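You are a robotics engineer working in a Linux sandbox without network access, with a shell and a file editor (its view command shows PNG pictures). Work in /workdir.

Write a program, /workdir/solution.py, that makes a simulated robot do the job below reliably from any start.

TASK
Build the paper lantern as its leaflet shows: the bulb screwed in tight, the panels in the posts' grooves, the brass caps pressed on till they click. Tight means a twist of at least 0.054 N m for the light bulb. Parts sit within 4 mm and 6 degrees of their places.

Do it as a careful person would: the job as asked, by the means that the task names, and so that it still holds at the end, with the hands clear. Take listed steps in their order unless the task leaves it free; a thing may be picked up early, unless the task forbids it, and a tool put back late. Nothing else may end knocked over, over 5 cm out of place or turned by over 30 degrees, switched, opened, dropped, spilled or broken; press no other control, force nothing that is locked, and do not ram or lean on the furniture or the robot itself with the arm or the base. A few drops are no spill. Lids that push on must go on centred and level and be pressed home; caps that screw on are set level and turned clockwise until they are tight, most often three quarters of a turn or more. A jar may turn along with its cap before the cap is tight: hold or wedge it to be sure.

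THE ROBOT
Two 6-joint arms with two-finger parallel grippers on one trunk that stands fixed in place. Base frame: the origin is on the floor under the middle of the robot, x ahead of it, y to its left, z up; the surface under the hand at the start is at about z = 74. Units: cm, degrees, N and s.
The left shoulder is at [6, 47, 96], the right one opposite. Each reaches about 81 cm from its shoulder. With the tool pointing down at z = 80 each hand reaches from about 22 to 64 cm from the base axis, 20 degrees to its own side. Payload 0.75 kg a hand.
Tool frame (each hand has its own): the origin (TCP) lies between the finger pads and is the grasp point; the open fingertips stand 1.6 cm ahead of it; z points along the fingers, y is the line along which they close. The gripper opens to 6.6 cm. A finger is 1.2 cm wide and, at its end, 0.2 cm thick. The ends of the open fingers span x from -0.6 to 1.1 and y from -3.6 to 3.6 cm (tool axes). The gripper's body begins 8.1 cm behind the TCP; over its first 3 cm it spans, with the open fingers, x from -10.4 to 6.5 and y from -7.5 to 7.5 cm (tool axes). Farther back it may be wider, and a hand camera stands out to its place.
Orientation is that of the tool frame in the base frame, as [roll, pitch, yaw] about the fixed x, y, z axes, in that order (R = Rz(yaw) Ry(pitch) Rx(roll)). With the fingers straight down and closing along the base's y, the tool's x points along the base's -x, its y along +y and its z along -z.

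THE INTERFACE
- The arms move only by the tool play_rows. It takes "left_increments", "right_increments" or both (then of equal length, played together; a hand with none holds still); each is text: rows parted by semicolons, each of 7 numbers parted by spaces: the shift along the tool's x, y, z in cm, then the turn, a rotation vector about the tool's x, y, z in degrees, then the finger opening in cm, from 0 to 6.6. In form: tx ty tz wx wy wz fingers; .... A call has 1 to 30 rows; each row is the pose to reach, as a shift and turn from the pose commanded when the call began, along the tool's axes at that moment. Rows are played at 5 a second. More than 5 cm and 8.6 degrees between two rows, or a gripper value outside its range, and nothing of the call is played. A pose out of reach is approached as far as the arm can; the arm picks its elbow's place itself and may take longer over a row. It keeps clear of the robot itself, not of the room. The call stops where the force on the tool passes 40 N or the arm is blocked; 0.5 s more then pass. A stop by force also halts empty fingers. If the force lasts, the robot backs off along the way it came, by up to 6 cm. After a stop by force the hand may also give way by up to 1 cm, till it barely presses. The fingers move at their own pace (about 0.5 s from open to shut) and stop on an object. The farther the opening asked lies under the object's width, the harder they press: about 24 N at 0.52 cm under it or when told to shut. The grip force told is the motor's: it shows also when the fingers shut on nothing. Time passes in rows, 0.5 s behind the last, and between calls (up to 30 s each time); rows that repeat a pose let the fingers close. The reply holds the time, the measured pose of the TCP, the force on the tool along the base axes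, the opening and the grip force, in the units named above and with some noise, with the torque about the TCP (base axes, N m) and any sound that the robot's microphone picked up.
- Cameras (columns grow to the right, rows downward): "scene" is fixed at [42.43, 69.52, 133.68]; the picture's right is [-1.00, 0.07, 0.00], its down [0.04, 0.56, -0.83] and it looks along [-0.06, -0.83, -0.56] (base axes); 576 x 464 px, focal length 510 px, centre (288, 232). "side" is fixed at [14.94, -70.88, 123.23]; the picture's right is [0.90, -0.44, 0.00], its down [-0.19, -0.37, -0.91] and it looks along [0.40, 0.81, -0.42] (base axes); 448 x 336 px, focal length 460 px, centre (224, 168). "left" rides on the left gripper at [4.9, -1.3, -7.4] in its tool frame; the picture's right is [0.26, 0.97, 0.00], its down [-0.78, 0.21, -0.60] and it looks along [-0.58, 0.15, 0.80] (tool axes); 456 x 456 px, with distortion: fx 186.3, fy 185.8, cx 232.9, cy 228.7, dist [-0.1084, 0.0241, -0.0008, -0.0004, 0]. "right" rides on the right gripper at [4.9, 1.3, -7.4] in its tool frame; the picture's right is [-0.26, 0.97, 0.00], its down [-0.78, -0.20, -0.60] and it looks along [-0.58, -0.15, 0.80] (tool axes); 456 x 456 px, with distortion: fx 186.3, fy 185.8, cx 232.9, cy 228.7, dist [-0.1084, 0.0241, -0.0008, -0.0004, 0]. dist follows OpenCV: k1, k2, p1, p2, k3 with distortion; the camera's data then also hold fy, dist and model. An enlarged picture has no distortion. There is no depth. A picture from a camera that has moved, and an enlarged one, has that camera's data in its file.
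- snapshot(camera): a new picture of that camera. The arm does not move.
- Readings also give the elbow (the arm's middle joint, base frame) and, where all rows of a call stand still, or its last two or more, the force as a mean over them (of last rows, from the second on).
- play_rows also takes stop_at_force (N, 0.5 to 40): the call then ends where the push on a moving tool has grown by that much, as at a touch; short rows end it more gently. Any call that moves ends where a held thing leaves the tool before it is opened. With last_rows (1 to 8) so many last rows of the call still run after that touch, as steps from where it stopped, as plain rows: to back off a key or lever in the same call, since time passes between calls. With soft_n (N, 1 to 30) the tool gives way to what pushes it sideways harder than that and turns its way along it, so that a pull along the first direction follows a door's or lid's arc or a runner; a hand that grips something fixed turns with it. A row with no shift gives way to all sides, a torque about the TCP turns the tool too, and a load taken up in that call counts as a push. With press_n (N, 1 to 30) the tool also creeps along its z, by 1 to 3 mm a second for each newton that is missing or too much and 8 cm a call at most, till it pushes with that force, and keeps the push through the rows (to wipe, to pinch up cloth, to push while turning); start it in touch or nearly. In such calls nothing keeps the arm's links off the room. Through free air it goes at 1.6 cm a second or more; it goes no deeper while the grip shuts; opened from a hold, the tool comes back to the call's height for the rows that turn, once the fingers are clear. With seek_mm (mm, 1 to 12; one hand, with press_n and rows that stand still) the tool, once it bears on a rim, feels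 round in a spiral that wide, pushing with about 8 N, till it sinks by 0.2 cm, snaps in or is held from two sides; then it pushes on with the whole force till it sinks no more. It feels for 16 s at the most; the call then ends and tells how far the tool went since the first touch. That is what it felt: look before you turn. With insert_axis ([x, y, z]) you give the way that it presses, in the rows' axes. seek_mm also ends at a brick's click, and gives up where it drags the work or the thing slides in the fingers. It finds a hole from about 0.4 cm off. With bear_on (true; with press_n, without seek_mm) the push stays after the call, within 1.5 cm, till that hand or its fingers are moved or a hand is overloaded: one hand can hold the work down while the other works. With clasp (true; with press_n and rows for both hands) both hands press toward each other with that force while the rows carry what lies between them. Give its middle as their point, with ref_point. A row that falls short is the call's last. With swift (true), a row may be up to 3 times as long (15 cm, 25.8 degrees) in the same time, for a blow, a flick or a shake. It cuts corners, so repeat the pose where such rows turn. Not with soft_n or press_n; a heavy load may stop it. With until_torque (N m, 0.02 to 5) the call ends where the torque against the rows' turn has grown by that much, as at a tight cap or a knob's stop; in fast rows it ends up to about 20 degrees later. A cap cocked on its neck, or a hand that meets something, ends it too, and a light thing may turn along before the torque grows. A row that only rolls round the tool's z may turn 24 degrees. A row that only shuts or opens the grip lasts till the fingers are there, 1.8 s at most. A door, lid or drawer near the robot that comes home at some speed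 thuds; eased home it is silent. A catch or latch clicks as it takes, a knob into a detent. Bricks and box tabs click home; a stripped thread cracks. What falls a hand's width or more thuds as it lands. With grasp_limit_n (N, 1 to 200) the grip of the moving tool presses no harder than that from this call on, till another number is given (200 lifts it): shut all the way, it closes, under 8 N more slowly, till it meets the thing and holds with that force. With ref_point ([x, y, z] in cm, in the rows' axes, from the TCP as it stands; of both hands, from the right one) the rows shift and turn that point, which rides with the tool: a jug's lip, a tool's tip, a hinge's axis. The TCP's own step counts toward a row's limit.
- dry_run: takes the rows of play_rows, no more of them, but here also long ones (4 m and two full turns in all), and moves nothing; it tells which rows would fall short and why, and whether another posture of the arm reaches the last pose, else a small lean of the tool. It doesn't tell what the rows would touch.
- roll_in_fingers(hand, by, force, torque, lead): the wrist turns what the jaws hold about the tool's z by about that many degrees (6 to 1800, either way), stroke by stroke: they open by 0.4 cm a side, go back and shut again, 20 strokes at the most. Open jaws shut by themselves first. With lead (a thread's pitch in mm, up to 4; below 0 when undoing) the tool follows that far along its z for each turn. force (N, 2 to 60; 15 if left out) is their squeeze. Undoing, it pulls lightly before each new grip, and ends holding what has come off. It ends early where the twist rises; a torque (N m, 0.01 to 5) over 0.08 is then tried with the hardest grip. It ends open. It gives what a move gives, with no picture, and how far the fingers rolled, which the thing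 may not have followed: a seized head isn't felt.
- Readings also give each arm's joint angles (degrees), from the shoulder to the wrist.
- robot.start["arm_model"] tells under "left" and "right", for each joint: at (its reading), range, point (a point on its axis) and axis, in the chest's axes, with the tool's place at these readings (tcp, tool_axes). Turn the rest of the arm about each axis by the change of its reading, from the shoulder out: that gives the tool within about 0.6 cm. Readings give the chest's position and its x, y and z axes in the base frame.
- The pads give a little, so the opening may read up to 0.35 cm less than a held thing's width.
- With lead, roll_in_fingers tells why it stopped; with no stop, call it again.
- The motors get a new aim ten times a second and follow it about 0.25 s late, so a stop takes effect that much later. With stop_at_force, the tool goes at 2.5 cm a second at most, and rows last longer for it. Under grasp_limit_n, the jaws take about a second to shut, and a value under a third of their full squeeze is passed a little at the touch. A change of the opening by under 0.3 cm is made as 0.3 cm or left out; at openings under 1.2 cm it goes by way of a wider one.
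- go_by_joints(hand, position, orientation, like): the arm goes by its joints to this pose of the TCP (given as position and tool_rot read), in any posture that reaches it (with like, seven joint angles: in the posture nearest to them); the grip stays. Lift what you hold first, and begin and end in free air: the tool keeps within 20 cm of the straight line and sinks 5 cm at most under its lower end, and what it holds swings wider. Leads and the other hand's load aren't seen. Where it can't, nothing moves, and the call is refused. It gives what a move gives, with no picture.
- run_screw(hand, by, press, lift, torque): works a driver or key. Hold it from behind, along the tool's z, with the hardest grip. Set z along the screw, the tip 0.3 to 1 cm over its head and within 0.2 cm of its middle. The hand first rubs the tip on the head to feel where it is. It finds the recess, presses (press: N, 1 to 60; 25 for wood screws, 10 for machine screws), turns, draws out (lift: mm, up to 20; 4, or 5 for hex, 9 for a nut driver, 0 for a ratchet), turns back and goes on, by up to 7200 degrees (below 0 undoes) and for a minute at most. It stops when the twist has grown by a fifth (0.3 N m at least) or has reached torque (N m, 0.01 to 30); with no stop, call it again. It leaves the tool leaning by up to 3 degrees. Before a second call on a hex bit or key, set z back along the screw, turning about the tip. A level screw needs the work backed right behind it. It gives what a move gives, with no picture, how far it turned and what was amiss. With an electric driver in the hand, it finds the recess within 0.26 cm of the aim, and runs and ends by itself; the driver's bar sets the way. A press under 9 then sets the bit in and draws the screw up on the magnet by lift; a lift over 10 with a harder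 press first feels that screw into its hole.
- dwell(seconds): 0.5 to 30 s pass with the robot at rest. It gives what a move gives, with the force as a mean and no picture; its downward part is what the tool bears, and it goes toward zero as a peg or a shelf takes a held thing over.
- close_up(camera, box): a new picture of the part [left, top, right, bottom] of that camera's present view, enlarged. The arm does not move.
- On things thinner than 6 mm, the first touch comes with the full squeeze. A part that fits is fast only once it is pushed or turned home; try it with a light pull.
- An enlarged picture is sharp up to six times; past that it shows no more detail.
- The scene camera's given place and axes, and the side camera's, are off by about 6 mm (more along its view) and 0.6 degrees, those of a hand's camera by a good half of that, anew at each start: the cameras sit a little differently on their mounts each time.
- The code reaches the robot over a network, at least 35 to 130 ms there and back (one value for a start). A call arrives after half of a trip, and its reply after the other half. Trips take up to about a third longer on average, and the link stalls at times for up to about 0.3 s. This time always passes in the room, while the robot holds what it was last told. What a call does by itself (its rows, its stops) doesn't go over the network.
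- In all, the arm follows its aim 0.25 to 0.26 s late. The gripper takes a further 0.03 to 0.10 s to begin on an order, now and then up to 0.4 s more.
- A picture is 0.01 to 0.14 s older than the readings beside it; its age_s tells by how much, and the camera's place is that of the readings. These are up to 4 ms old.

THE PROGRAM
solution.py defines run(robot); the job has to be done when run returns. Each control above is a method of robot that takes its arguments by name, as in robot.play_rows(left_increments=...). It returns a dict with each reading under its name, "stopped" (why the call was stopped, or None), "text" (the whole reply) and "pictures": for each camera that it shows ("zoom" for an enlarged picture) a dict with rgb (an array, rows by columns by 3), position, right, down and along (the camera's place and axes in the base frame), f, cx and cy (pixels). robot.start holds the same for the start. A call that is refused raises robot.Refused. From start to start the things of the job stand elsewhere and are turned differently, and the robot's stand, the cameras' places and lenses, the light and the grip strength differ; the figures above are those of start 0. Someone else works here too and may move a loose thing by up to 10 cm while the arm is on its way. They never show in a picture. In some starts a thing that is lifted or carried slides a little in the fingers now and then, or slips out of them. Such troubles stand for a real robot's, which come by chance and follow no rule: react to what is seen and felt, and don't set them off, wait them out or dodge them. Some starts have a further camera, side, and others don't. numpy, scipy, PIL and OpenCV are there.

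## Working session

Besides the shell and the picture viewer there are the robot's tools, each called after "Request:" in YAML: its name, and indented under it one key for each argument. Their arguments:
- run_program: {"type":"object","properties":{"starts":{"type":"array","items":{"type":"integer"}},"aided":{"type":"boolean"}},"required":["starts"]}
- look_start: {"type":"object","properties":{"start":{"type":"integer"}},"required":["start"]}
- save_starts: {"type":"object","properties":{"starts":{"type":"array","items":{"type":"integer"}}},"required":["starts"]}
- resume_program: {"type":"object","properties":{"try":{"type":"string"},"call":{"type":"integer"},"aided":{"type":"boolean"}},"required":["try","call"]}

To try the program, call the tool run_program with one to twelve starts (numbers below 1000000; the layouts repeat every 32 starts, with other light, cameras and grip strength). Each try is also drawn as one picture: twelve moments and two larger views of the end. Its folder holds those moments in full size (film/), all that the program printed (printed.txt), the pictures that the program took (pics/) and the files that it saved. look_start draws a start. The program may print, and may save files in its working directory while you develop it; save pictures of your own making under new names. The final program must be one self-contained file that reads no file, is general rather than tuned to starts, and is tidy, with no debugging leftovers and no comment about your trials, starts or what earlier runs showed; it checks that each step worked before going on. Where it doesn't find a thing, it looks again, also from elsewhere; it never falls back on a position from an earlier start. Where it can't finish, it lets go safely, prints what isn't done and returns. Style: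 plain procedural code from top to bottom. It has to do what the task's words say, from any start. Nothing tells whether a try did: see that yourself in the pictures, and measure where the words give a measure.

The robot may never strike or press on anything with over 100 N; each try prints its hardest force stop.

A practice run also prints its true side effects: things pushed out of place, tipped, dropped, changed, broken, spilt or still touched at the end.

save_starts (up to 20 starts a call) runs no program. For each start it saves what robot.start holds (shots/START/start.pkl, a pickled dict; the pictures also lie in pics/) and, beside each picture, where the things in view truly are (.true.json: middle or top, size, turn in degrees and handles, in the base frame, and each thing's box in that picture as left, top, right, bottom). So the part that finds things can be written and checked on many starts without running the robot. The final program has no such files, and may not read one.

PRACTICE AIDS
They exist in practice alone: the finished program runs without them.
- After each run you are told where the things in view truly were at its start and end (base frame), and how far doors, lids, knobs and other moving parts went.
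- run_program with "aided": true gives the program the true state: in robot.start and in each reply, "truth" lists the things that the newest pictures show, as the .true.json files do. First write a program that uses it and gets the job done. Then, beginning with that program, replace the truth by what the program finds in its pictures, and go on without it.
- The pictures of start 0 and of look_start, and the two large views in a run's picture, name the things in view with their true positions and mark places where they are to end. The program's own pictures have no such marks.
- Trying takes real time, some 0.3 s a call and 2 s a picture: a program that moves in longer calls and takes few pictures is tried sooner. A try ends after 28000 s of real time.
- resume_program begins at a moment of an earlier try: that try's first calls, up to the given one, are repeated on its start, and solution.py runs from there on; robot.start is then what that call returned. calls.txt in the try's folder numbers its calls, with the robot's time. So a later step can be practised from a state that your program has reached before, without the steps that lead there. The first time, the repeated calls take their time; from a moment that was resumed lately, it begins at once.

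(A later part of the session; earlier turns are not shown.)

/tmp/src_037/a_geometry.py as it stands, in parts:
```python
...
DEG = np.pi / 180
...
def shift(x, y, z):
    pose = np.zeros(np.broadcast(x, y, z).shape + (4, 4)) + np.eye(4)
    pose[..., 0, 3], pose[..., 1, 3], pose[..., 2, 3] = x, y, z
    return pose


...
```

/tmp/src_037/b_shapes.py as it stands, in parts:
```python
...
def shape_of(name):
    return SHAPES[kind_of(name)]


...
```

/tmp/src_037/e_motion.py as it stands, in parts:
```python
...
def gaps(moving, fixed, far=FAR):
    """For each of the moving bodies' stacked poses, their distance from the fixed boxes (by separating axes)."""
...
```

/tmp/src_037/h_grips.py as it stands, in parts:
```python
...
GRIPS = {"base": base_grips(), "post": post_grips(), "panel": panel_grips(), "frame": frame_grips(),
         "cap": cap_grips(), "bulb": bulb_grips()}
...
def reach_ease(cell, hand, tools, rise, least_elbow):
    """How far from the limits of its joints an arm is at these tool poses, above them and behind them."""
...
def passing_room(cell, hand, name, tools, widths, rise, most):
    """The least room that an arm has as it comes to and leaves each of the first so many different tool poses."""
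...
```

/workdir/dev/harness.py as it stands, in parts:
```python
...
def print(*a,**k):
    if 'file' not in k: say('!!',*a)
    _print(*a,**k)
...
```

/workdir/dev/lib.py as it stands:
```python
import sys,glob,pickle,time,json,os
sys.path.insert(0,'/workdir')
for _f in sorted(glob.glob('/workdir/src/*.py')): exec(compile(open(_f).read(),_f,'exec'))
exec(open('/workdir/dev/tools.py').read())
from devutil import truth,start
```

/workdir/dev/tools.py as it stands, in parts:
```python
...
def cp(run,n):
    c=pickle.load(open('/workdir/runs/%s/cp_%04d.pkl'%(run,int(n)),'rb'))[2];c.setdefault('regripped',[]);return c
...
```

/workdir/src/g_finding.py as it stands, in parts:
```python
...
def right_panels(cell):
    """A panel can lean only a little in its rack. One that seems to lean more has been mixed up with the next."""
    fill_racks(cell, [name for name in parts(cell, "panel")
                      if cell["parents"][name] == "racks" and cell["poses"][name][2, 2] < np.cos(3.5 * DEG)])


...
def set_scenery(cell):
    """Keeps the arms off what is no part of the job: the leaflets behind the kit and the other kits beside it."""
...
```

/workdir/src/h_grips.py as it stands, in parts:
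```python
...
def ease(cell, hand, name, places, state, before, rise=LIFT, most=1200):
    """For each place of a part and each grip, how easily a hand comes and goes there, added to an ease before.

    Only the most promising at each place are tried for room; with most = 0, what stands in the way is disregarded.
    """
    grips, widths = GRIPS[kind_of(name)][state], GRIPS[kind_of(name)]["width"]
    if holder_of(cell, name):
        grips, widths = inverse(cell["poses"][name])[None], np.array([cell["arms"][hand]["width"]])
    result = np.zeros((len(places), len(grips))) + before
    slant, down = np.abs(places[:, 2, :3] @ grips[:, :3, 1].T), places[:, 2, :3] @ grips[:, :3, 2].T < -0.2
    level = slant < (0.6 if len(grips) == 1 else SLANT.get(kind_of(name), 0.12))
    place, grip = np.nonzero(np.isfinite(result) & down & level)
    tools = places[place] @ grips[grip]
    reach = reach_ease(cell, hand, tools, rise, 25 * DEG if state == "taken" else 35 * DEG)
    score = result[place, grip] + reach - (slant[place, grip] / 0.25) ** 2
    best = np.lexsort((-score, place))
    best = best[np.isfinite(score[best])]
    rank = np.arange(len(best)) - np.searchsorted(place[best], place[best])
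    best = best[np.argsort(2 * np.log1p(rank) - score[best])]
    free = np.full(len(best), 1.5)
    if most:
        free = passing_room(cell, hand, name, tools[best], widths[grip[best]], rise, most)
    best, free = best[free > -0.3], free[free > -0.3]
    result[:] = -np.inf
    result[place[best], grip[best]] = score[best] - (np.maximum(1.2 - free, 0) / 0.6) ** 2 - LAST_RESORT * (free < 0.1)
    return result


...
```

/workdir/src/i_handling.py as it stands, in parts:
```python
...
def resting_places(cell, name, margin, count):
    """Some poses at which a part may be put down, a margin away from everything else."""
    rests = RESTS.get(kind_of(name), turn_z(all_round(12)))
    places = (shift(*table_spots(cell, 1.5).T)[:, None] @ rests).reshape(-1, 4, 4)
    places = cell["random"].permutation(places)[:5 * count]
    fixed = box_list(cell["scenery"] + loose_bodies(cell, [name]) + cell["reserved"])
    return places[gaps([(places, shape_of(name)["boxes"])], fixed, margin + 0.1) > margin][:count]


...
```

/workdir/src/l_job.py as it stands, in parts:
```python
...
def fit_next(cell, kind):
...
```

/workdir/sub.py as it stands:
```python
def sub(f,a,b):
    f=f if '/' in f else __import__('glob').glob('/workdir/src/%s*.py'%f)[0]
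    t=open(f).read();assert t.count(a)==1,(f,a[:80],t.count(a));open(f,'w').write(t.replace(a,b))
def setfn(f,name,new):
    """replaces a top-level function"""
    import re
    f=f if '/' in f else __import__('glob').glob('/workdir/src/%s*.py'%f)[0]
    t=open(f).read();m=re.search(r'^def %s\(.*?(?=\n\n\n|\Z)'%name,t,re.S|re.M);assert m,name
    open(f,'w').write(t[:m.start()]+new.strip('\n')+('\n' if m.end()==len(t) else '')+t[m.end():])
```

View /tmp/m.png

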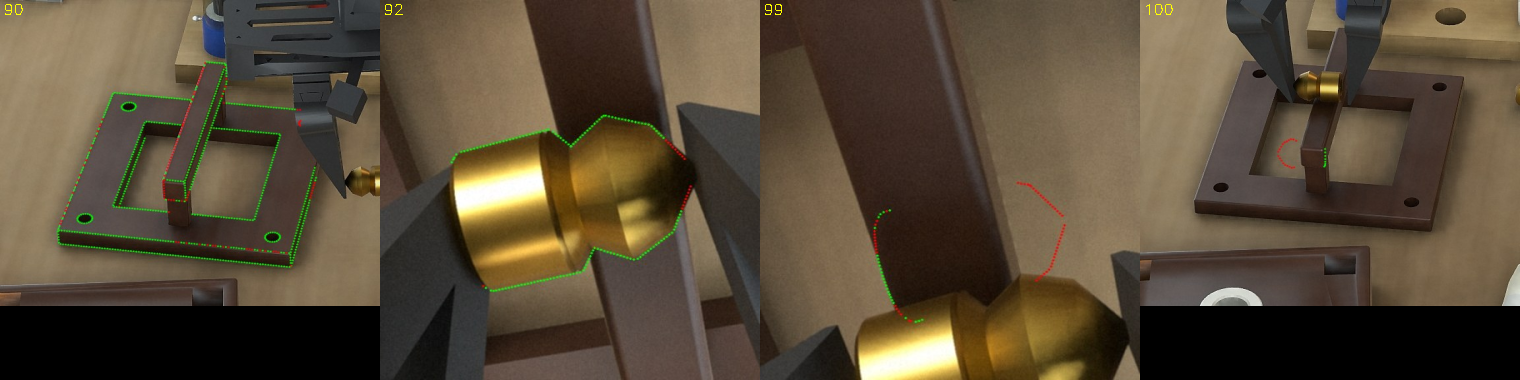

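```bash
cd /workdir; cat src/k_site.py
```

```text
# ---------------------------------------------------------------- a site where the arms can build
# The base seldom lies where all its sides can be reached. It is too heavy for an outstretched arm to
# lift, so it is slid to a better site, once what is in the way has been moved.

HOPELESS = 100.0


def imagine_built(cell, site, kind):
    """The cell as it will be, with the base at a site, when the parts of a kind have their turn."""
    trial = copy_of(cell)
    trial["poses"]["base"] = site
    for earlier in list(GOALS)[:list(GOALS).index(kind)]:
        for name, goals in zip(parts(cell, earlier), GOALS[earlier]):
            trial["poses"][name], trial["parents"][name] = goals[0], "base"
    return trial


def fitting_ease(cell, kind, sites, most):
    """For each site, how easily the posts or the panels get there, each to the seat that suits it."""
    names = parts(cell, kind)
    table = np.full((len(names), 4, len(sites)), -HOPELESS)
    for hand in HANDS:
        taking = np.array([ease_of_taking(cell, hand, name) for name in names])
        tried = np.where((taking >= np.sort(taking)[:, -60:-59]) | (most > 0), taking, -np.inf).max(0)
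        for k, goals in enumerate(GOALS[kind]):
            goals = goals if most else goals[:2]
            costs = np.tile(drop_costs(goals), len(sites))[:, None]
            places = (sites[:, None] @ goals).reshape(-1, 4, 4)
            there = ease(cell, hand, names[0], places, "held", tried - costs, RISE[kind], most)
            there = there.reshape(len(sites), len(goals), -1).max(1) - np.where(np.isfinite(tried), tried, 0)
            table[:, k] = np.maximum(table[:, k], (taking[:, None] + there).max(2))
    return np.max([table[range(len(names)), order].sum(0) for order in itertools.permutations(range(4), len(names))], 0)


def distances_to(bodies, sites):
    return gaps([(sites, SHAPES["base"]["boxes"])], box_list(bodies))


def body_of(cell, name):
    return [(pose_of(cell, name), shape_of(name)["boxes"])]


def loose_parts(cell):
    return [name for name in parts(cell, *RESTS) if cell["parents"][name] != "base"]


def fixed_bodies(cell):
    return cell["scenery"] + loose_bodies(cell, parts(cell, "base", *RESTS))


def base_path(cell, site, margin=0.3):
    """Poses through which the base can slide to a site, a margin off the racks and clear of most loose parts."""
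    start, share = levelled(pose_of(cell, "base"), site[2, 3]), np.linspace(0, 1, 9)
    angle = wrap(heading(site[:3, 0]) - heading(start[:3, 0]), np.pi / 2)
    early, late = np.clip(2 * share, 0, 1), np.clip(2 * share - 1, 0, 1)
    bow, paths, costs = 1 - np.abs(1 - 2 * share), [], []
    for aside in [np.zeros(3), *(3.5 * turn_z(all_round(8))[:, :3, 0]), *(6 * turn_z(all_round(8))[:, :3, 0])]:
        for moving, turning in ((share, share), (late, early), (early, late))[:3 if abs(angle) > 8 * DEG else 1]:
            shifts = np.outer(moving, (site - start)[:3, 3] * (1, 1, 0)) + np.outer(bow, aside)
            paths.append(shift(*shifts.T) @ start @ turn_z(turning * angle))
            costs.append(np.linalg.norm(np.diff(shifts, axis=0), axis=1).sum() / 5 + 0.5 * (moving is not share))
    hindrances = [(fixed_bodies(cell), margin, 100), (fixed_bodies(cell), 1.0, 2)]
    for bodies, wanted, cost in hindrances + [(body_of(cell, name), 1.0, RELAY_COST) for name in loose_parts(cell)]:
        distances = distances_to(bodies, np.concatenate(paths)).reshape(len(paths), -1)
        needed = np.minimum(distances[:, 0] - 0.05, np.clip(distances[:, -1] - 0.05, 0, wanted))
        costs += cost * (distances.min(1) < needed) - 0.3 * np.minimum(distances, 2).mean(1)
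    return paths[np.argmin(costs)] if np.min(costs) < 50 else None


def sliding_grip(cell, path):
    """How many poses of a path the base can be slid through in one grip, and the ease, the hand and that grip.

    With the bulb in, the fingers have to pass under it.
    """
    options = []
    for hand in HANDS:
        before = ease_of_taking(cell, hand, "base")
        if cell["parents"]["bulb"] == "base" and not holder_of(cell, "base"):
            before[GRIPS["base"]["taken"][:, 2, 2] < -np.cos(50 * DEG)] = -np.inf
        scores = np.minimum.accumulate(ease(cell, hand, "base", path, "taken", before, 0.5))
        options += [(k + 1, row.max(), hand, np.argmax(row))
                    for k, row in enumerate(scores) if k and row.max() > -np.inf]
    return max(options, key=lambda option: option[0] + option[1] / 3, default=(0, -np.inf, None, None))


def best_taking(cell, name):
    return max(ease_of_taking(cell, hand, name).max() for hand in HANDS)


def in_the_way(cell, path, spare=()):
    """The loose parts that lie on the base's path, or that could no longer be taken with the lantern at its end.

    So do the caps within the spare bodies, which are places kept for the frame.
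    """
    names = []
    for name in loose_parts(cell):
        distances, later = distances_to(body_of(cell, name), path), imagine_built(cell, path[-1], kind_of(name))
        on_path = distances[-1] < 1.3 or distances.min() < min(0.6, distances[0] - 0.1)
        on_spare = kind_of(name) == "cap" and any(
            gaps([(pose[None], boxes)], box_list(body_of(cell, name)))[0] < 0 for pose, boxes in spare)
        if on_path or on_spare or best_taking(later, name) < min(-6, best_taking(cell, name) - 2):
            names.append(name)
    return names


def best_clearing(cell, name, path, spare=()):
    """The best move that takes a part off the base's path."""
    kept_free = [(pose, np.array([block(7.5, 7.5, 0, 3)])) for pose in path[::2]]
    kept_free += [(path[-1], np.array([block(9, 9, 0, 20)], float)), *spare]
    goals = path[-1] @ np.concatenate(GOALS[kind_of(name)])
    return best_relay(dict(cell, reserved=kept_free), name, goals, imagine_built(cell, path[-1], kind_of(name)))


def wall_eases(cell, site):
    for kind in ("panel", "post"):
        yield fitting_ease(imagine_built(cell, site, kind), kind, site[None], 1200)[0]


def site_eases(cell, site, stuck):
    """The eases of all that is to be done with the lantern at a site. Those that are soon worked out come first."""
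    for name in stuck:
        yield best_taking(imagine_built(cell, site, kind_of(name)), name) / 2
    clear, path = copy_of(cell), base_path(cell, site, 1.0)
    yield -10 * HOPELESS * (path is None)
    if path is None:
        return
    for name in in_the_way(cell, path):
        yield best_clearing(cell, name, path)[0] if name == "frame" else best_taking(cell, name) - RELAY_COST
        del clear["poses"][name]
    for name in set(parts(clear, *RESTS)) - set(stuck):
        yield best_taking(imagine_built(clear, site, kind_of(name)), name) / 2
    if not np.allclose(site, pose_of(cell, "base")):
        yield -RELAY_COST - np.linalg.norm((path[-1] - path[0])[:3, 3]) / 8
        yield -HOPELESS * (sliding_grip(clear, path)[0] < 3)
    over = site @ shift(0, 0, BULB_TIGHT + 6.5)
    yield -HOPELESS * (max(free_stroke(imagine_built(clear, site, "bulb"), hand, over)[0] for hand in HANDS) < 50 * DEG)
    yield from wall_eases(clear, site)


def likely_sites(cell):
    """The sites at which the base has room, with a rough ease for each."""
    sites = (shift(*table_spots(cell, 1.5).T)[:, None] @ turn_z(all_round(6, np.pi / 2))).reshape(-1, 4, 4)
    nearest = apply(inverse(pose_of(cell, "racks")) @ sites, np.c_[7 * CORNERS, np.zeros(4)])[..., 0].min(1)
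    roomy = (nearest > TABLE_EDGE) & (distances_to(fixed_bodies(cell), sites) > 0.9)
    sites = np.r_[[pose_of(cell, "base")], sites[roomy]]
    upright = (sites @ shift(0, 0, BULB_TIGHT + 5.5))[:, None] @ tool_turn(all_round(3), 0)
    scores = np.max([reach_ease(cell, hand, upright, 1, 35 * DEG).max(1) for hand in HANDS], 0)
    sites, scores = sites[np.isfinite(scores)], scores[np.isfinite(scores)]
    for name in parts(cell, *RESTS):
        cost = 20 if name == "frame" else RELAY_COST if best_taking(cell, name) > -np.inf else HOPELESS
        scores -= cost * np.clip((3 - distances_to(body_of(cell, name), sites)) / 2, 0, 1)
    unbuilt = imagine_built(cell, shift(0, 0, -50), "panel")
    scores += np.concatenate([fitting_ease(unbuilt, "panel", sites[k:k + 200], 0) for k in range(0, len(sites), 200)])
    return sites, scores + RELAY_COST * np.isclose(sites, pose_of(cell, "base")).all((1, 2))


def choose_site(cell):
    """Tries the likely sites, those unlike the ones tried before first, till no better one is to be expected."""
    sites, scores = likely_sites(cell)
    stuck = [name for name in parts(cell, *RESTS) if best_taking(cell, name) < -LAST_RESORT]
    best, best_ease, likeness = pose_of(cell, "base"), -10 * HOPELESS, np.zeros(len(sites))
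    for count in range(min(len(sites), 300)):
        k = np.argmax(scores - likeness)
        if scores.max() - 7 < best_ease or count > max(14, -best_ease):
            break
        total = 0
        for term in site_eases(cell, sites[k], stuck):
            total += max(term, -10 * HOPELESS if term > -np.inf else -HOPELESS)
            if total < best_ease:
                break
        if total > best_ease:
            best, best_ease = sites[k], total
        turns = np.abs(wrap(heading(sites[:, :3, 0]) - heading(sites[k, :3, 0]), np.pi / 2))
        apart = np.linalg.norm(sites[:, :2, 3] - sites[k, :2, 3], axis=1)
        likeness = np.maximum(likeness, 6 * (apart + 10 * turns < 4))
        scores[k] = -np.inf
    return best


def clear_path(cell, path, spare=()):
    for _ in range(16):
        locate_lost(cell)
        names = [name for name in parts(cell, *GOALS) if holder_of(cell, name)] or in_the_way(cell, path, spare)
        if not names:
            return
        (score, hand, grip, place), name = max(((best_clearing(cell, name, path, spare), name) for name in names),
                                               key=lambda move: move[0][0])
        if holder_of(cell, name):
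            insist(score > -np.inf, f"there is no place for {name}")
            put_down(cell, hand, place)
        elif score > -np.inf:
            pick_up(cell, hand, name, grip)
        else:
            return


def path_length(path):
    """How far a corner of the base is from where the path would bring it."""
    return np.linalg.norm(apply(path[-1], FRAME_HOLES) - apply(path[0], FRAME_HOLES), axis=1).max()


def watch_base(cell, against):
    loosen(cell, "base", doubt((0.15, 0.15, 0.1), (1, 1, 7)))
    return sharpen(cell, "base", against, FRAME_HOLES, 0.1, ["base"], rounds=2)["base"] or find_turned(cell)


def slide_base(cell, path):
    """Takes the base by its socket and draws it along a path. The hand bears its weight, or it would not turn."""
    count, _, hand, grip = sliding_grip(cell, path)
    take_hold(cell, hand, "base", grip)
    make_room(cell, hand, posture(shoulder(cell, hand), tool_for(cell, hand, path[:count])))
    ease_in(cell, hand, (path[0], 0 * Z))
    site, pull = path[-1], np.zeros(3)
    for _ in range(7):
        path = base_path(cell, site) if watch_base(cell, hand) else None
        count = 0 if path is None or path_length(path) < 0.5 else sliding_grip(cell, path)[0]
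        if count < 2:
            break
        if path_length(path) > 7:
            count = min(count, max(5, sum(path_length([path[0], place]) < 5 for place in path)))
        path = path[1:count]
        if ease_in(cell, hand, *[(shift(*pull) @ place, 0 * Z) for place in path])["stopped"]:
            break
        pull = np.clip(pull / 2 + (path[-1] - pose_of(cell, "base"))[:3, 3] * (0.7, 0.7, 0), -1.5, 1.5)
    place = levelled(pose_of(cell, "base"), site[2, 3])
    ease_in(cell, hand, (place, -WEIGHT["base"] * Z))
    let_go(cell, hand, place, resting_doubt("base", place, 0.4, 4))
    if not (sharpen(cell, "base", None, FRAME_HOLES, 0.05, ["base"], rounds=3)["base"] or find_turned(cell)):
        lose(cell, "base")


def set_base(cell, site):
    """Brings the base to the site, or as near to it as a few grips do, and makes room round it."""
    for _ in range(4):
        locate_lost(cell)
        path = base_path(cell, site)
        if path is None or path_length(path) < 0.9:
            break
        clear_path(cell, path)
        if np.allclose(path[0], pose_of(cell, "base"), atol=0.3) and sliding_grip(cell, path)[0] > 1:
            slide_base(cell, path)
    locate_lost(cell)
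    clear_path(cell, levelled(pose_of(cell, "base"), site[2, 3])[None])


def take_site(cell):
    """Brings the base to the best site that it can be brought to, and gives that site."""
    for _ in range(3):
        site = choose_site(cell)
        persist(cell, set_base, site)
        if cKDTree(apply(site, FRAME_HOLES)).query(apply(pose_of(cell, "base"), FRAME_HOLES))[0].max() < 2.5:
            break
    return site


def keep_site(cell, site):
    """Brings the base back to its site if it has shifted to a much worse one."""
    here = levelled(pose_of(cell, "base"), site[2, 3])
    set_base(cell, site if sum(wall_eases(cell, here)) < sum(wall_eases(cell, site)) - 2 * RELAY_COST else here)


def make_way(cell):
    """Where the frame has to change hands and caps lie on the only places for that, moves these away."""
    check_places(cell, on_table(cell))
    goals, bare, spare = seat(cell, GOALS["frame"][0]), copy_of(cell), []
    for cap in parts(cell, "cap"):
        del bare["poses"][cap]
    if max(best_move(cell, "frame", goals)[0], best_relay(cell, "frame", goals, cell)[0]) < -LAST_RESORT:
        place = best_relay(bare, "frame", goals, bare)[3]
        spare = [] if place is None else [(place, np.array([block(8.5, 8.5, 0, 3)]))]
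    if spare or len(free_hands(cell)) < 2:
        clear_path(cell, pose_of(cell, "base")[None], spare)
```

```bash
cd /workdir; cat src/d_estimate.py; cat > /tmp/t81b.py <<'E'
exec(open('/workdir/dev/lib.py').read())
import resource
rss=lambda:resource.getrusage(resource.RUSAGE_SELF).ru_maxrss/1e3
def wrapf(n):
    f=globals()[n]
    def g(*a,**k):
        r0=rss();t=time.process_time();r=f(*a,**k)
        if rss()>r0+30 or time.process_time()-t>1.5: print(n,'%.0f->%.0f MB %.1fs'%(r0,rss(),time.process_time()-t),[np.shape(x) for x in a if isinstance(x,np.ndarray)])
        return r
    globals()[n]=g
for n in('gaps','reach_ease','passing_room','ease'): wrapf(n)
c=cp('045_start81',112)
class R:
    Refused=ValueError
    def __getattr__(s,k):
        def f(**kw):
            print('CALL',k,time.process_time(),rss());sys.exit()
        return f
c['robot']=R()
set_scenery(c);right_panels(c)
print({k:len(v['cost']) for k,v in GRIPS.items()},rss())
fit_next(c,'bulb')
E
timeout 300 python3 /tmp/t81b.py 2>&1 | tail -40
```

```text
# ---------------------------------------------------------------- where things are: one Kalman filter for all
# Each frame (a shoulder, a camera, a part) has a pose on its parent and six places in the covariance.
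# A hand's frame follows from its joints: their readings, a fixed offset and a small passing slack.

SLACK = 0.1 * DEG
JOINT_OFFSETS = DEG * np.array([1.2, 1.0, 0.8, 3.5, 1.5, 1.5])
PICTURE_DOUBT = np.diag([0.008 ** 2] * 3 + [(0.04 * DEG) ** 2] * 3)


def doubt(shifts, turns_deg, axes=np.eye(4)):
    """A covariance of a twist, from standard deviations along and about the given axes."""
    sizes = np.r_[np.ones(3) * shifts, np.ones(3) * turns_deg * DEG]
    return adjoint(axes) @ np.diag(sizes ** 2) @ adjoint(axes).T


def slot(cell, name):
    first = 6 * cell["slots"].setdefault(name, len(cell["slots"]))
    return slice(first, first + 6)


def set_doubt(cell, name, covariance):
    place = slot(cell, name)
    cell["doubt"][place, :] = cell["doubt"][:, place] = 0
    cell["doubt"][place, place] = covariance


def loosen(cell, name, covariance):
    cell["doubt"][slot(cell, name), slot(cell, name)] += covariance


def set_frame(cell, name, pose, covariance, parent=None):
    cell["poses"][name], cell["parents"][name] = pose, parent
    cell["lost"].pop(name, None)
    set_doubt(cell, name, covariance)


def change_axes(cell, name, change):
    """Gives a frame new axes, which have this pose in its old ones."""
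    place, carry = slot(cell, name), adjoint(inverse(change))
    cell["poses"][name] = cell["poses"][name] @ change
    cell["doubt"][place, :] = carry @ cell["doubt"][place, :]
    cell["doubt"][:, place] = cell["doubt"][:, place] @ carry.T


def lose(cell, name):
    """Notes that a part has to be sought. One that has left a hand is put out of the way, under that spot."""
    if cell["parents"][name] in HANDS:
        set_frame(cell, name, shift(*pose_of(cell, name)[:2, 3], TABLE * (name == "base")), doubt(1, 1))
    elif cell["parents"][name]:
        cell["rested"][name] = cell["poses"][name], cell["parents"][name]
    cell["lost"][name] = np.r_[pose_of(cell, name)[:2, 3], TABLE]


def copy_of(cell):
    """A cell that can be changed without changing this one."""
    return dict(cell, doubt=cell["doubt"].copy(), arms={hand: dict(cell["arms"][hand]) for hand in HANDS},
                **{key: dict(cell[key]) for key in ("poses", "parents", "slots", "angles", "lost", "unread")})


def parts(cell, *kinds):
    return [name for name in cell["poses"] if kind_of(name) in (kinds or SHAPES)]


def joints(cell, hand):
    return cell["arms"][hand]["read"] + cell["angles"][hand + " offsets"] + cell["angles"][hand + " slack"]


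def shoulder(cell, hand):
    return cell["poses"][hand + " shoulder"]


def pose_of(cell, name):
    if name is None:
        return np.eye(4)
    if name in HANDS:
        return forward(shoulder(cell, name), joints(cell, name))
    return pose_of(cell, cell["parents"][name]) @ cell["poses"][name]


def sensitivity(cell, name):
    """How the frame moves, as a twist in the base frame, with each entry of the filter."""
    if name is None:
        return np.zeros((6, len(cell["doubt"])))
    if name in HANDS:
        result = sensitivity(cell, name + " shoulder")
        twists = joint_twists(link_poses(shoulder(cell, name), joints(cell, name)))
        result[:, slot(cell, name + " offsets")] = result[:, slot(cell, name + " slack")] = twists
        return result
    result = sensitivity(cell, cell["parents"][name])
    result[:, slot(cell, name)] += adjoint(pose_of(cell, name))
    return result


def relation(cell, seen_from, name):
    """The pose of one frame in the axes of another, and its sensitivity as a twist in its own axes."""
    pose = pose_of(cell, name)
    rows = adjoint(inverse(pose)) @ (sensitivity(cell, name) - sensitivity(cell, seen_from))
    return inverse(pose_of(cell, seen_from)) @ pose, rows


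def point_doubt(cell, seen_from, name, points):
    """The largest standard deviation of any of the points on one frame against another frame."""
    rows = relation(cell, seen_from, name)[1]
    spread = rows @ cell["doubt"] @ rows.T
    levers = [adjoint(shift(*-np.array(point, float)))[:3] for point in points]
    return np.sqrt(max(np.linalg.eigvalsh(lever @ spread @ lever.T)[-1] for lever in levers))


def absorb(cell, rows, spread, information, twist=np.zeros(6)):
    """Takes in what was learned about a relation: its likeliest twist, and the information gained on it."""
    gain = cell["doubt"] @ rows.T @ np.linalg.inv(spread)
    cell["doubt"] -= gain @ (spread - np.linalg.inv(np.linalg.inv(spread) + information)) @ gain.T
    step = gain @ twist
    cell["doubt"] = (cell["doubt"] + cell["doubt"].T) / 2 + np.diag((0.04 * step) ** 2)
    if twist.any():
        for name in cell["poses"]:
            cell["poses"][name] = cell["poses"][name] @ from_twist(step[slot(cell, name)])
        for name in cell["angles"]:
            cell["angles"][name] = cell["angles"][name] + step[slot(cell, name)]


def set_reading(cell, hand, read):
    """New joint readings. The farther a joint has turned, the less is known of its slack."""
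    arm, place = cell["arms"][hand], slot(cell, hand + " slack")
    kept = np.exp(-np.abs(read - arm["read"]) / (15 * DEG))
    arm["read"] = read
    cell["angles"][hand + " slack"] = cell["angles"][hand + " slack"] * kept
    cell["doubt"][place, :] *= kept[:, None]
    cell["doubt"][:, place] *= kept
    loosen(cell, hand + " slack", np.diag((1 - kept ** 2) * SLACK ** 2))


def read_pose(reply, hand):
    roll, pitch, yaw = np.array(reply[hand + "_tool_rot"]) * DEG
    return shift(*reply[hand + "_position"]) @ turn_z(yaw) @ turn_y(pitch) @ turn_x(roll)


def listen(cell, reply):
    """Counts the caps that have snapped on and not popped off again."""
    heard = " ".join(line for line in reply["text"].splitlines() if line.startswith("heard"))
    cell["snaps"] += heard.count("snap") + heard.count("click") - heard.count("pop")
    return reply


def note(cell, reply):
    """Takes the readings from a reply of the robot."""
    for hand in HANDS:
        set_reading(cell, hand, posture(SHOULDER[hand], read_pose(reply, hand)))
        cell["arms"][hand].update(width=reply[hand + "_width"], force=np.array(reply[hand + "_force"]))
    return listen(cell, reply)


def given_pose(picture):
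    pose = shift(*picture["position"])
    left, _, right = np.linalg.svd(np.c_[picture["right"], picture["down"], picture["along"]])
    pose[:3, :3] = left @ right
    return pose


def make_view(camera, picture):
    return {"camera": camera, "rgb": picture["rgb"], "dist": picture.get("dist"),
            "focal": np.array([picture["f"], picture.get("fy", picture["f"])]),
            "centre": np.array([picture["cx"], picture["cy"]]) - 0.5, "size": np.array(picture["rgb"].shape[1::-1])}


def start_cell(robot):
    cell = {"robot": robot, "doubt": np.zeros((216, 216)), "slots": {}, "poses": {}, "parents": {}, "angles": {},
            "arms": {}, "lenses": {}, "scenery": [], "ceiling": [], "reserved": [], "lost": {}, "regripped": [],
            "unread": {}, "tried": [], "rested": {}, "fitted": {}, "snaps": 0, "random": np.random.default_rng(1)}
    for hand in HANDS:
        read = posture(SHOULDER[hand], read_pose(robot.start, hand))
        cell["arms"][hand] = {"read": read, "aim": read, "opening": 6.6, "holds": None, "lift": 0}
        set_frame(cell, hand + " shoulder", SHOULDER[hand], doubt(0.45, 0.6))
        for name, sizes in ((" offsets", JOINT_OFFSETS), (" slack", np.full(6, SLACK))):
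            cell["angles"][hand + name] = np.zeros(6)
            set_doubt(cell, hand + name, np.diag(sizes ** 2))
    for name, picture in robot.start["pictures"].items():
        camera = name + " camera"
        cell["lenses"][camera] = make_view(camera, picture)
        if name in HANDS:
            mount = inverse(read_pose(robot.start, name)) @ given_pose(picture)
            set_frame(cell, camera, mount, doubt((0.35, 0.35, 0.6), 0.35), name)
        else:
            set_frame(cell, camera, given_pose(picture), doubt((0.6, 0.6, 1.3), 0.6))
    note(cell, robot.start)
    return cell
{'base': 108, 'post': 208, 'panel': 302, 'frame': 20, 'cap': 1512, 'bulb': 6912} 218.268
reach_ease 218->292 MB 0.2s [(94464, 4, 4)]
ease 218->292 MB 0.3s [(24, 4, 4), (24, 6912)]
reach_ease 438->1336 MB 1.7s [(605176, 4, 4)]
ease 352->1336 MB 2.1s [(322, 4, 4), (322, 6912)]
ease 1336->1336 MB 2.2s [(322, 4, 4), (322, 6912)]
reach_ease 1336->2274 MB 3.1s [(1038128, 4, 4)]
ease 1336->2274 MB 3.6s [(676, 4, 4), (676, 6912)]
reach_ease 2274->2274 MB 2.0s [(1038128, 4, 4)]
ease 2274->2274 MB 3.2s [(676, 4, 4), (676, 6912)]
reach_ease 2274->2759 MB 3.1s [(1329952, 4, 4)]
ease 2274->2759 MB 3.7s [(676, 4, 4), (676, 6912)]
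reach_ease 2759->2759 MB 2.6s [(1329952, 4, 4)]
ease 2759->2759 MB 4.0s [(676, 4, 4), (676, 6912)]
CALL play_rows 34.431582701 2758.76
```

```bash
cd /workdir; cat > /tmp/e.py <<'E'
from sub import *
sub('h_','''    tools = places[place] @ grips[grip]
    reach = reach_ease(cell, hand, tools, rise, 25 * DEG if state == "taken" else 35 * DEG)
''','''    batches, elbow = np.array_split([place, grip], len(place) // 5000 + 1, 1), (25 if state == "taken" else 35) * DEG
    reach = np.concatenate([reach_ease(cell, hand, places[at] @ grips[by], rise, elbow) for at, by in batches])
''')
sub('h_','''        free = passing_room(cell, hand, name, tools[best], widths[grip[best]], rise, most)
''','''        free = passing_room(cell, hand, name, places[place[best]] @ grips[grip[best]], widths[grip[best]], rise, most)
''')
sub('i_','''    return places[gaps([(places, shape_of(name)["boxes"])], fixed, margin + 0.1) > margin][:count]
''','''    way_down = [(shift(0, 0, up) @ places, shape_of(name)["boxes"]) for up in (0, 3)]
    return places[gaps(way_down, fixed, margin + 0.1) > margin][:count]
''')
sub('i_','''    """Some poses at which a part may be put down, a margin away from everything else."""''','''    """Some poses at which a part may be put down from above, a margin away from everything else."""''')
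E
PYTHONPATH=/workdir python3 /tmp/e.py; timeout 300 python3 /tmp/t81b.py 2>&1 | tail -20; cat mockall; sed -n 1,200p dev/mock.py | cut -c1-220
```

```text
              ~~~~~~~~~^^^^^^^^^^^^
  File "/workdir/src/l_job.py", line 75, in next_pair
    _, name, cell["bound for"] = easiest_order(cell, kind, names, open_seats(cell, kind))
                                 ~~~~~~~~~~~~~^^^^^^^^^^^^^^^^^^^^^^^^^^^^^^^^^^^^^^^^^^^
  File "/workdir/src/l_job.py", line 44, in easiest_order
    moves = [[best_move(cell, name, places, drop_costs(places), RISE[kind]) for places in goals] for name in names]
              ~~~~~~~~~^^^^^^^^^^^^^^^^^^^^^^^^^^^^^^^^^^^^^^^^^^^^^^^^^^^^
  File "/workdir/src/h_grips.py", line 157, in best_move
    before = ease_of_taking(cell, hand, name) - np.reshape(costs, (-1, 1))
             ~~~~~~~~~~~~~~^^^^^^^^^^^^^^^^^^
  File "/workdir/src/h_grips.py", line 150, in ease_of_taking
    return ease(cell, hand, name, pose[None], "taken", -grips["cost"] - 3 * repeats, lift_for(cell, name))[0]
           ~~~~^^^^^^^^^^^^^^^^^^^^^^^^^^^^^^^^^^^^^^^^^^^^^^^^^^^^^^^^^^^^^^^^^^^^^^^^^^^^^^^^^^^^^^^^^^^
  File "/tmp/t81b.py", line 7, in g
    r0=rss();t=time.process_time();r=f(*a,**k)
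                                     ~^^^^^^^^
  File "/workdir/src/h_grips.py", line 120, in ease
    score = result[place, grip] + reach - (slant[place, grip] / 0.25) ** 2
            ~~~~~~~~~~~~~~~~~~~~^~~~~~~
ValueError: operands could not be broadcast together with shapes (2432,) (2,) 
#!/bin/bash
# mockall a b c ... : runs the mock on two cores
cd /workdir; printf '%s\n' "$@" | V=1 OMP_NUM_THREADS=1 xargs -P2 -n1 python3 dev/mock.py 2>&1 | sed -E 's/(!! Trouble: [^.]*\. )\1+/\1x /g' | sort -n
# kinematic mock: ideal joints and perception; tests the planning of the whole job
exec(open('/workdir/dev/lib.py').read())
V=os.environ.get('V')
def lean_of(T): return round(np.arccos(min(1,-T[2,2]))/DEG*(1 if T[2,0]<=0 else -1)),round(heading(T[:3,2])/DEG)
LOG=[];ST={}
def restate_aim(cell,hand): cell['arms'][hand].update(trim=np.zeros(6),way=np.zeros(6),goal=joints(cell,hand),aim=joints(cell,hand))
def follow(cell,hand,way,pace=3,hold=0,opening=None,**k):
    arm=cell['arms'][hand];way=finely(way,.7)
    if opening is not None: arm['width']=arm['opening']=opening
    lim=np.minimum(way-(JOINT_RANGE[0]-DEG*np.array([10,10,8,10,8,8])),JOINT_RANGE[1]+DEG*np.array([10,3,5,10,5,8])-way)
    if lim.min()<0: LOG.append('LIMIT j%d %.0f'%(np.argmin(lim.min(0))+1,lim.min()/DEG))
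    b=arm_bodies(hand,link_poses(shoulder(cell,hand),way),arm['width'])
    g=gaps(b[:-2],room(cell,more=arm_at(cell,OTHER[hand],joints(cell,OTHER[hand])))).min()
    if g<.3: LOG.append('CLOSE %.1f in %s'%(g,sys._getframe(3).f_code.co_name))
    ST['len']=ST.get('len',0)+np.linalg.norm(np.diff(way,axis=0)*JOINT_REACH,axis=1).sum()
    arm['read']=way[-1];arm['goal']=arm['aim']=way[-1];return {'stopped':None}
def give(*a): return np.zeros(6)
def play(cell,hand,aims,opening=None,**k):
    arm=cell['arms'][hand]
    if opening is not None: arm['opening']=opening;arm['width']=opening or (3.3 if sys._getframe(2).f_code.co_name=='screw_bulb' else arm['width']-1.3 if arm['width']>2 else .4)
    return {hand+'_ft_torque':[0,0,.2],'stopped':None}
def sharpen(cell,name,against,points,tol,names,*a,**k): return dict.fromkeys(names,.8)
def point_doubt(*a): return 0
def check_places(*a): pass
def survey(cell): put_truth(cell,ST['truth'])
_pu=take_hold
def take_hold(cell,hand,name,g):
    LOG.append('%s:%s%s%s'%(hand[0].upper(),name,lean_of(pose_of(cell,name)@GRIPS[kind_of(name)]['taken'][g]),'*'*int(ease_of_taking(cell,hand,name)[g]<-15)));_pu(cell,hand,name,g)
_lg=let_go
def let_go(cell,hand,pose,c,parent=None):
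    LOG[-1]+='>%s%s'%('' if parent else '[%.0f,%.0f]'%tuple(pose[:2,3]),lean_of(pose_of(cell,hand)));_lg(cell,hand,pose,c,parent)
_push=push
def push(cell,hand,s,*a,**k):
    cell['snaps']+=s[-1][1][2]<-7;return _push(cell,hand,s,*a,**k)
def cap_gap(*a): return 0
def turn_bulb(cell,hand,stroke):
    cell['poses']['bulb']=shift(0,0,BULB_TIGHT);cell['arms'][hand]['width']=5.4
    if os.environ.get('TURN'):
        T=cell['poses']['base'];cell['poses']['base']=shift(-.5,-1.5,0)@T@turn_z(-25*DEG)
    return True
_is=is_seated
def is_seated(cell,name,k): return True
_cs=choose_site
def choose_site(cell):
    t=time.time();s=_cs(cell);LOG.append('SITE (%.1f,%.1f|%.0f) %.1f t%.0f'%(*s[:2,3],heading(s[:3,0])/DEG,sum(site_eases(cell,s,[])),time.time()-t));return s
_fs=screw_bulb
def screw_bulb(cell):
    over=shift(*apply(pose_of(cell,'bulb'),(0,0,5.7)));LOG.append('stroke %d'%(max(free_stroke(cell,h,over)[0] for h in HANDS)/DEG));_fs(cell)
_print=print
def print(*a): LOG.append('!! '+' '.join(map(str,a)))
if __name__=='__main__':
  for s in map(int,sys.argv[1:]):
    LOG.clear();ST.clear();ST['truth']=truth(s);t=time.time()
    try: run(Fake(start(s)))
    except Exception:
        import traceback;LOG.append('CRASH '+' / '.join(traceback.format_exc().splitlines()[-4:])[-300:])
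    _print(s,'t%.0f len%.0f'%(time.time()-t,ST['len']),' '.join(l.replace(', ',',') for l in LOG if V or l[1]!=':' or '[' in l),flush=True)
```

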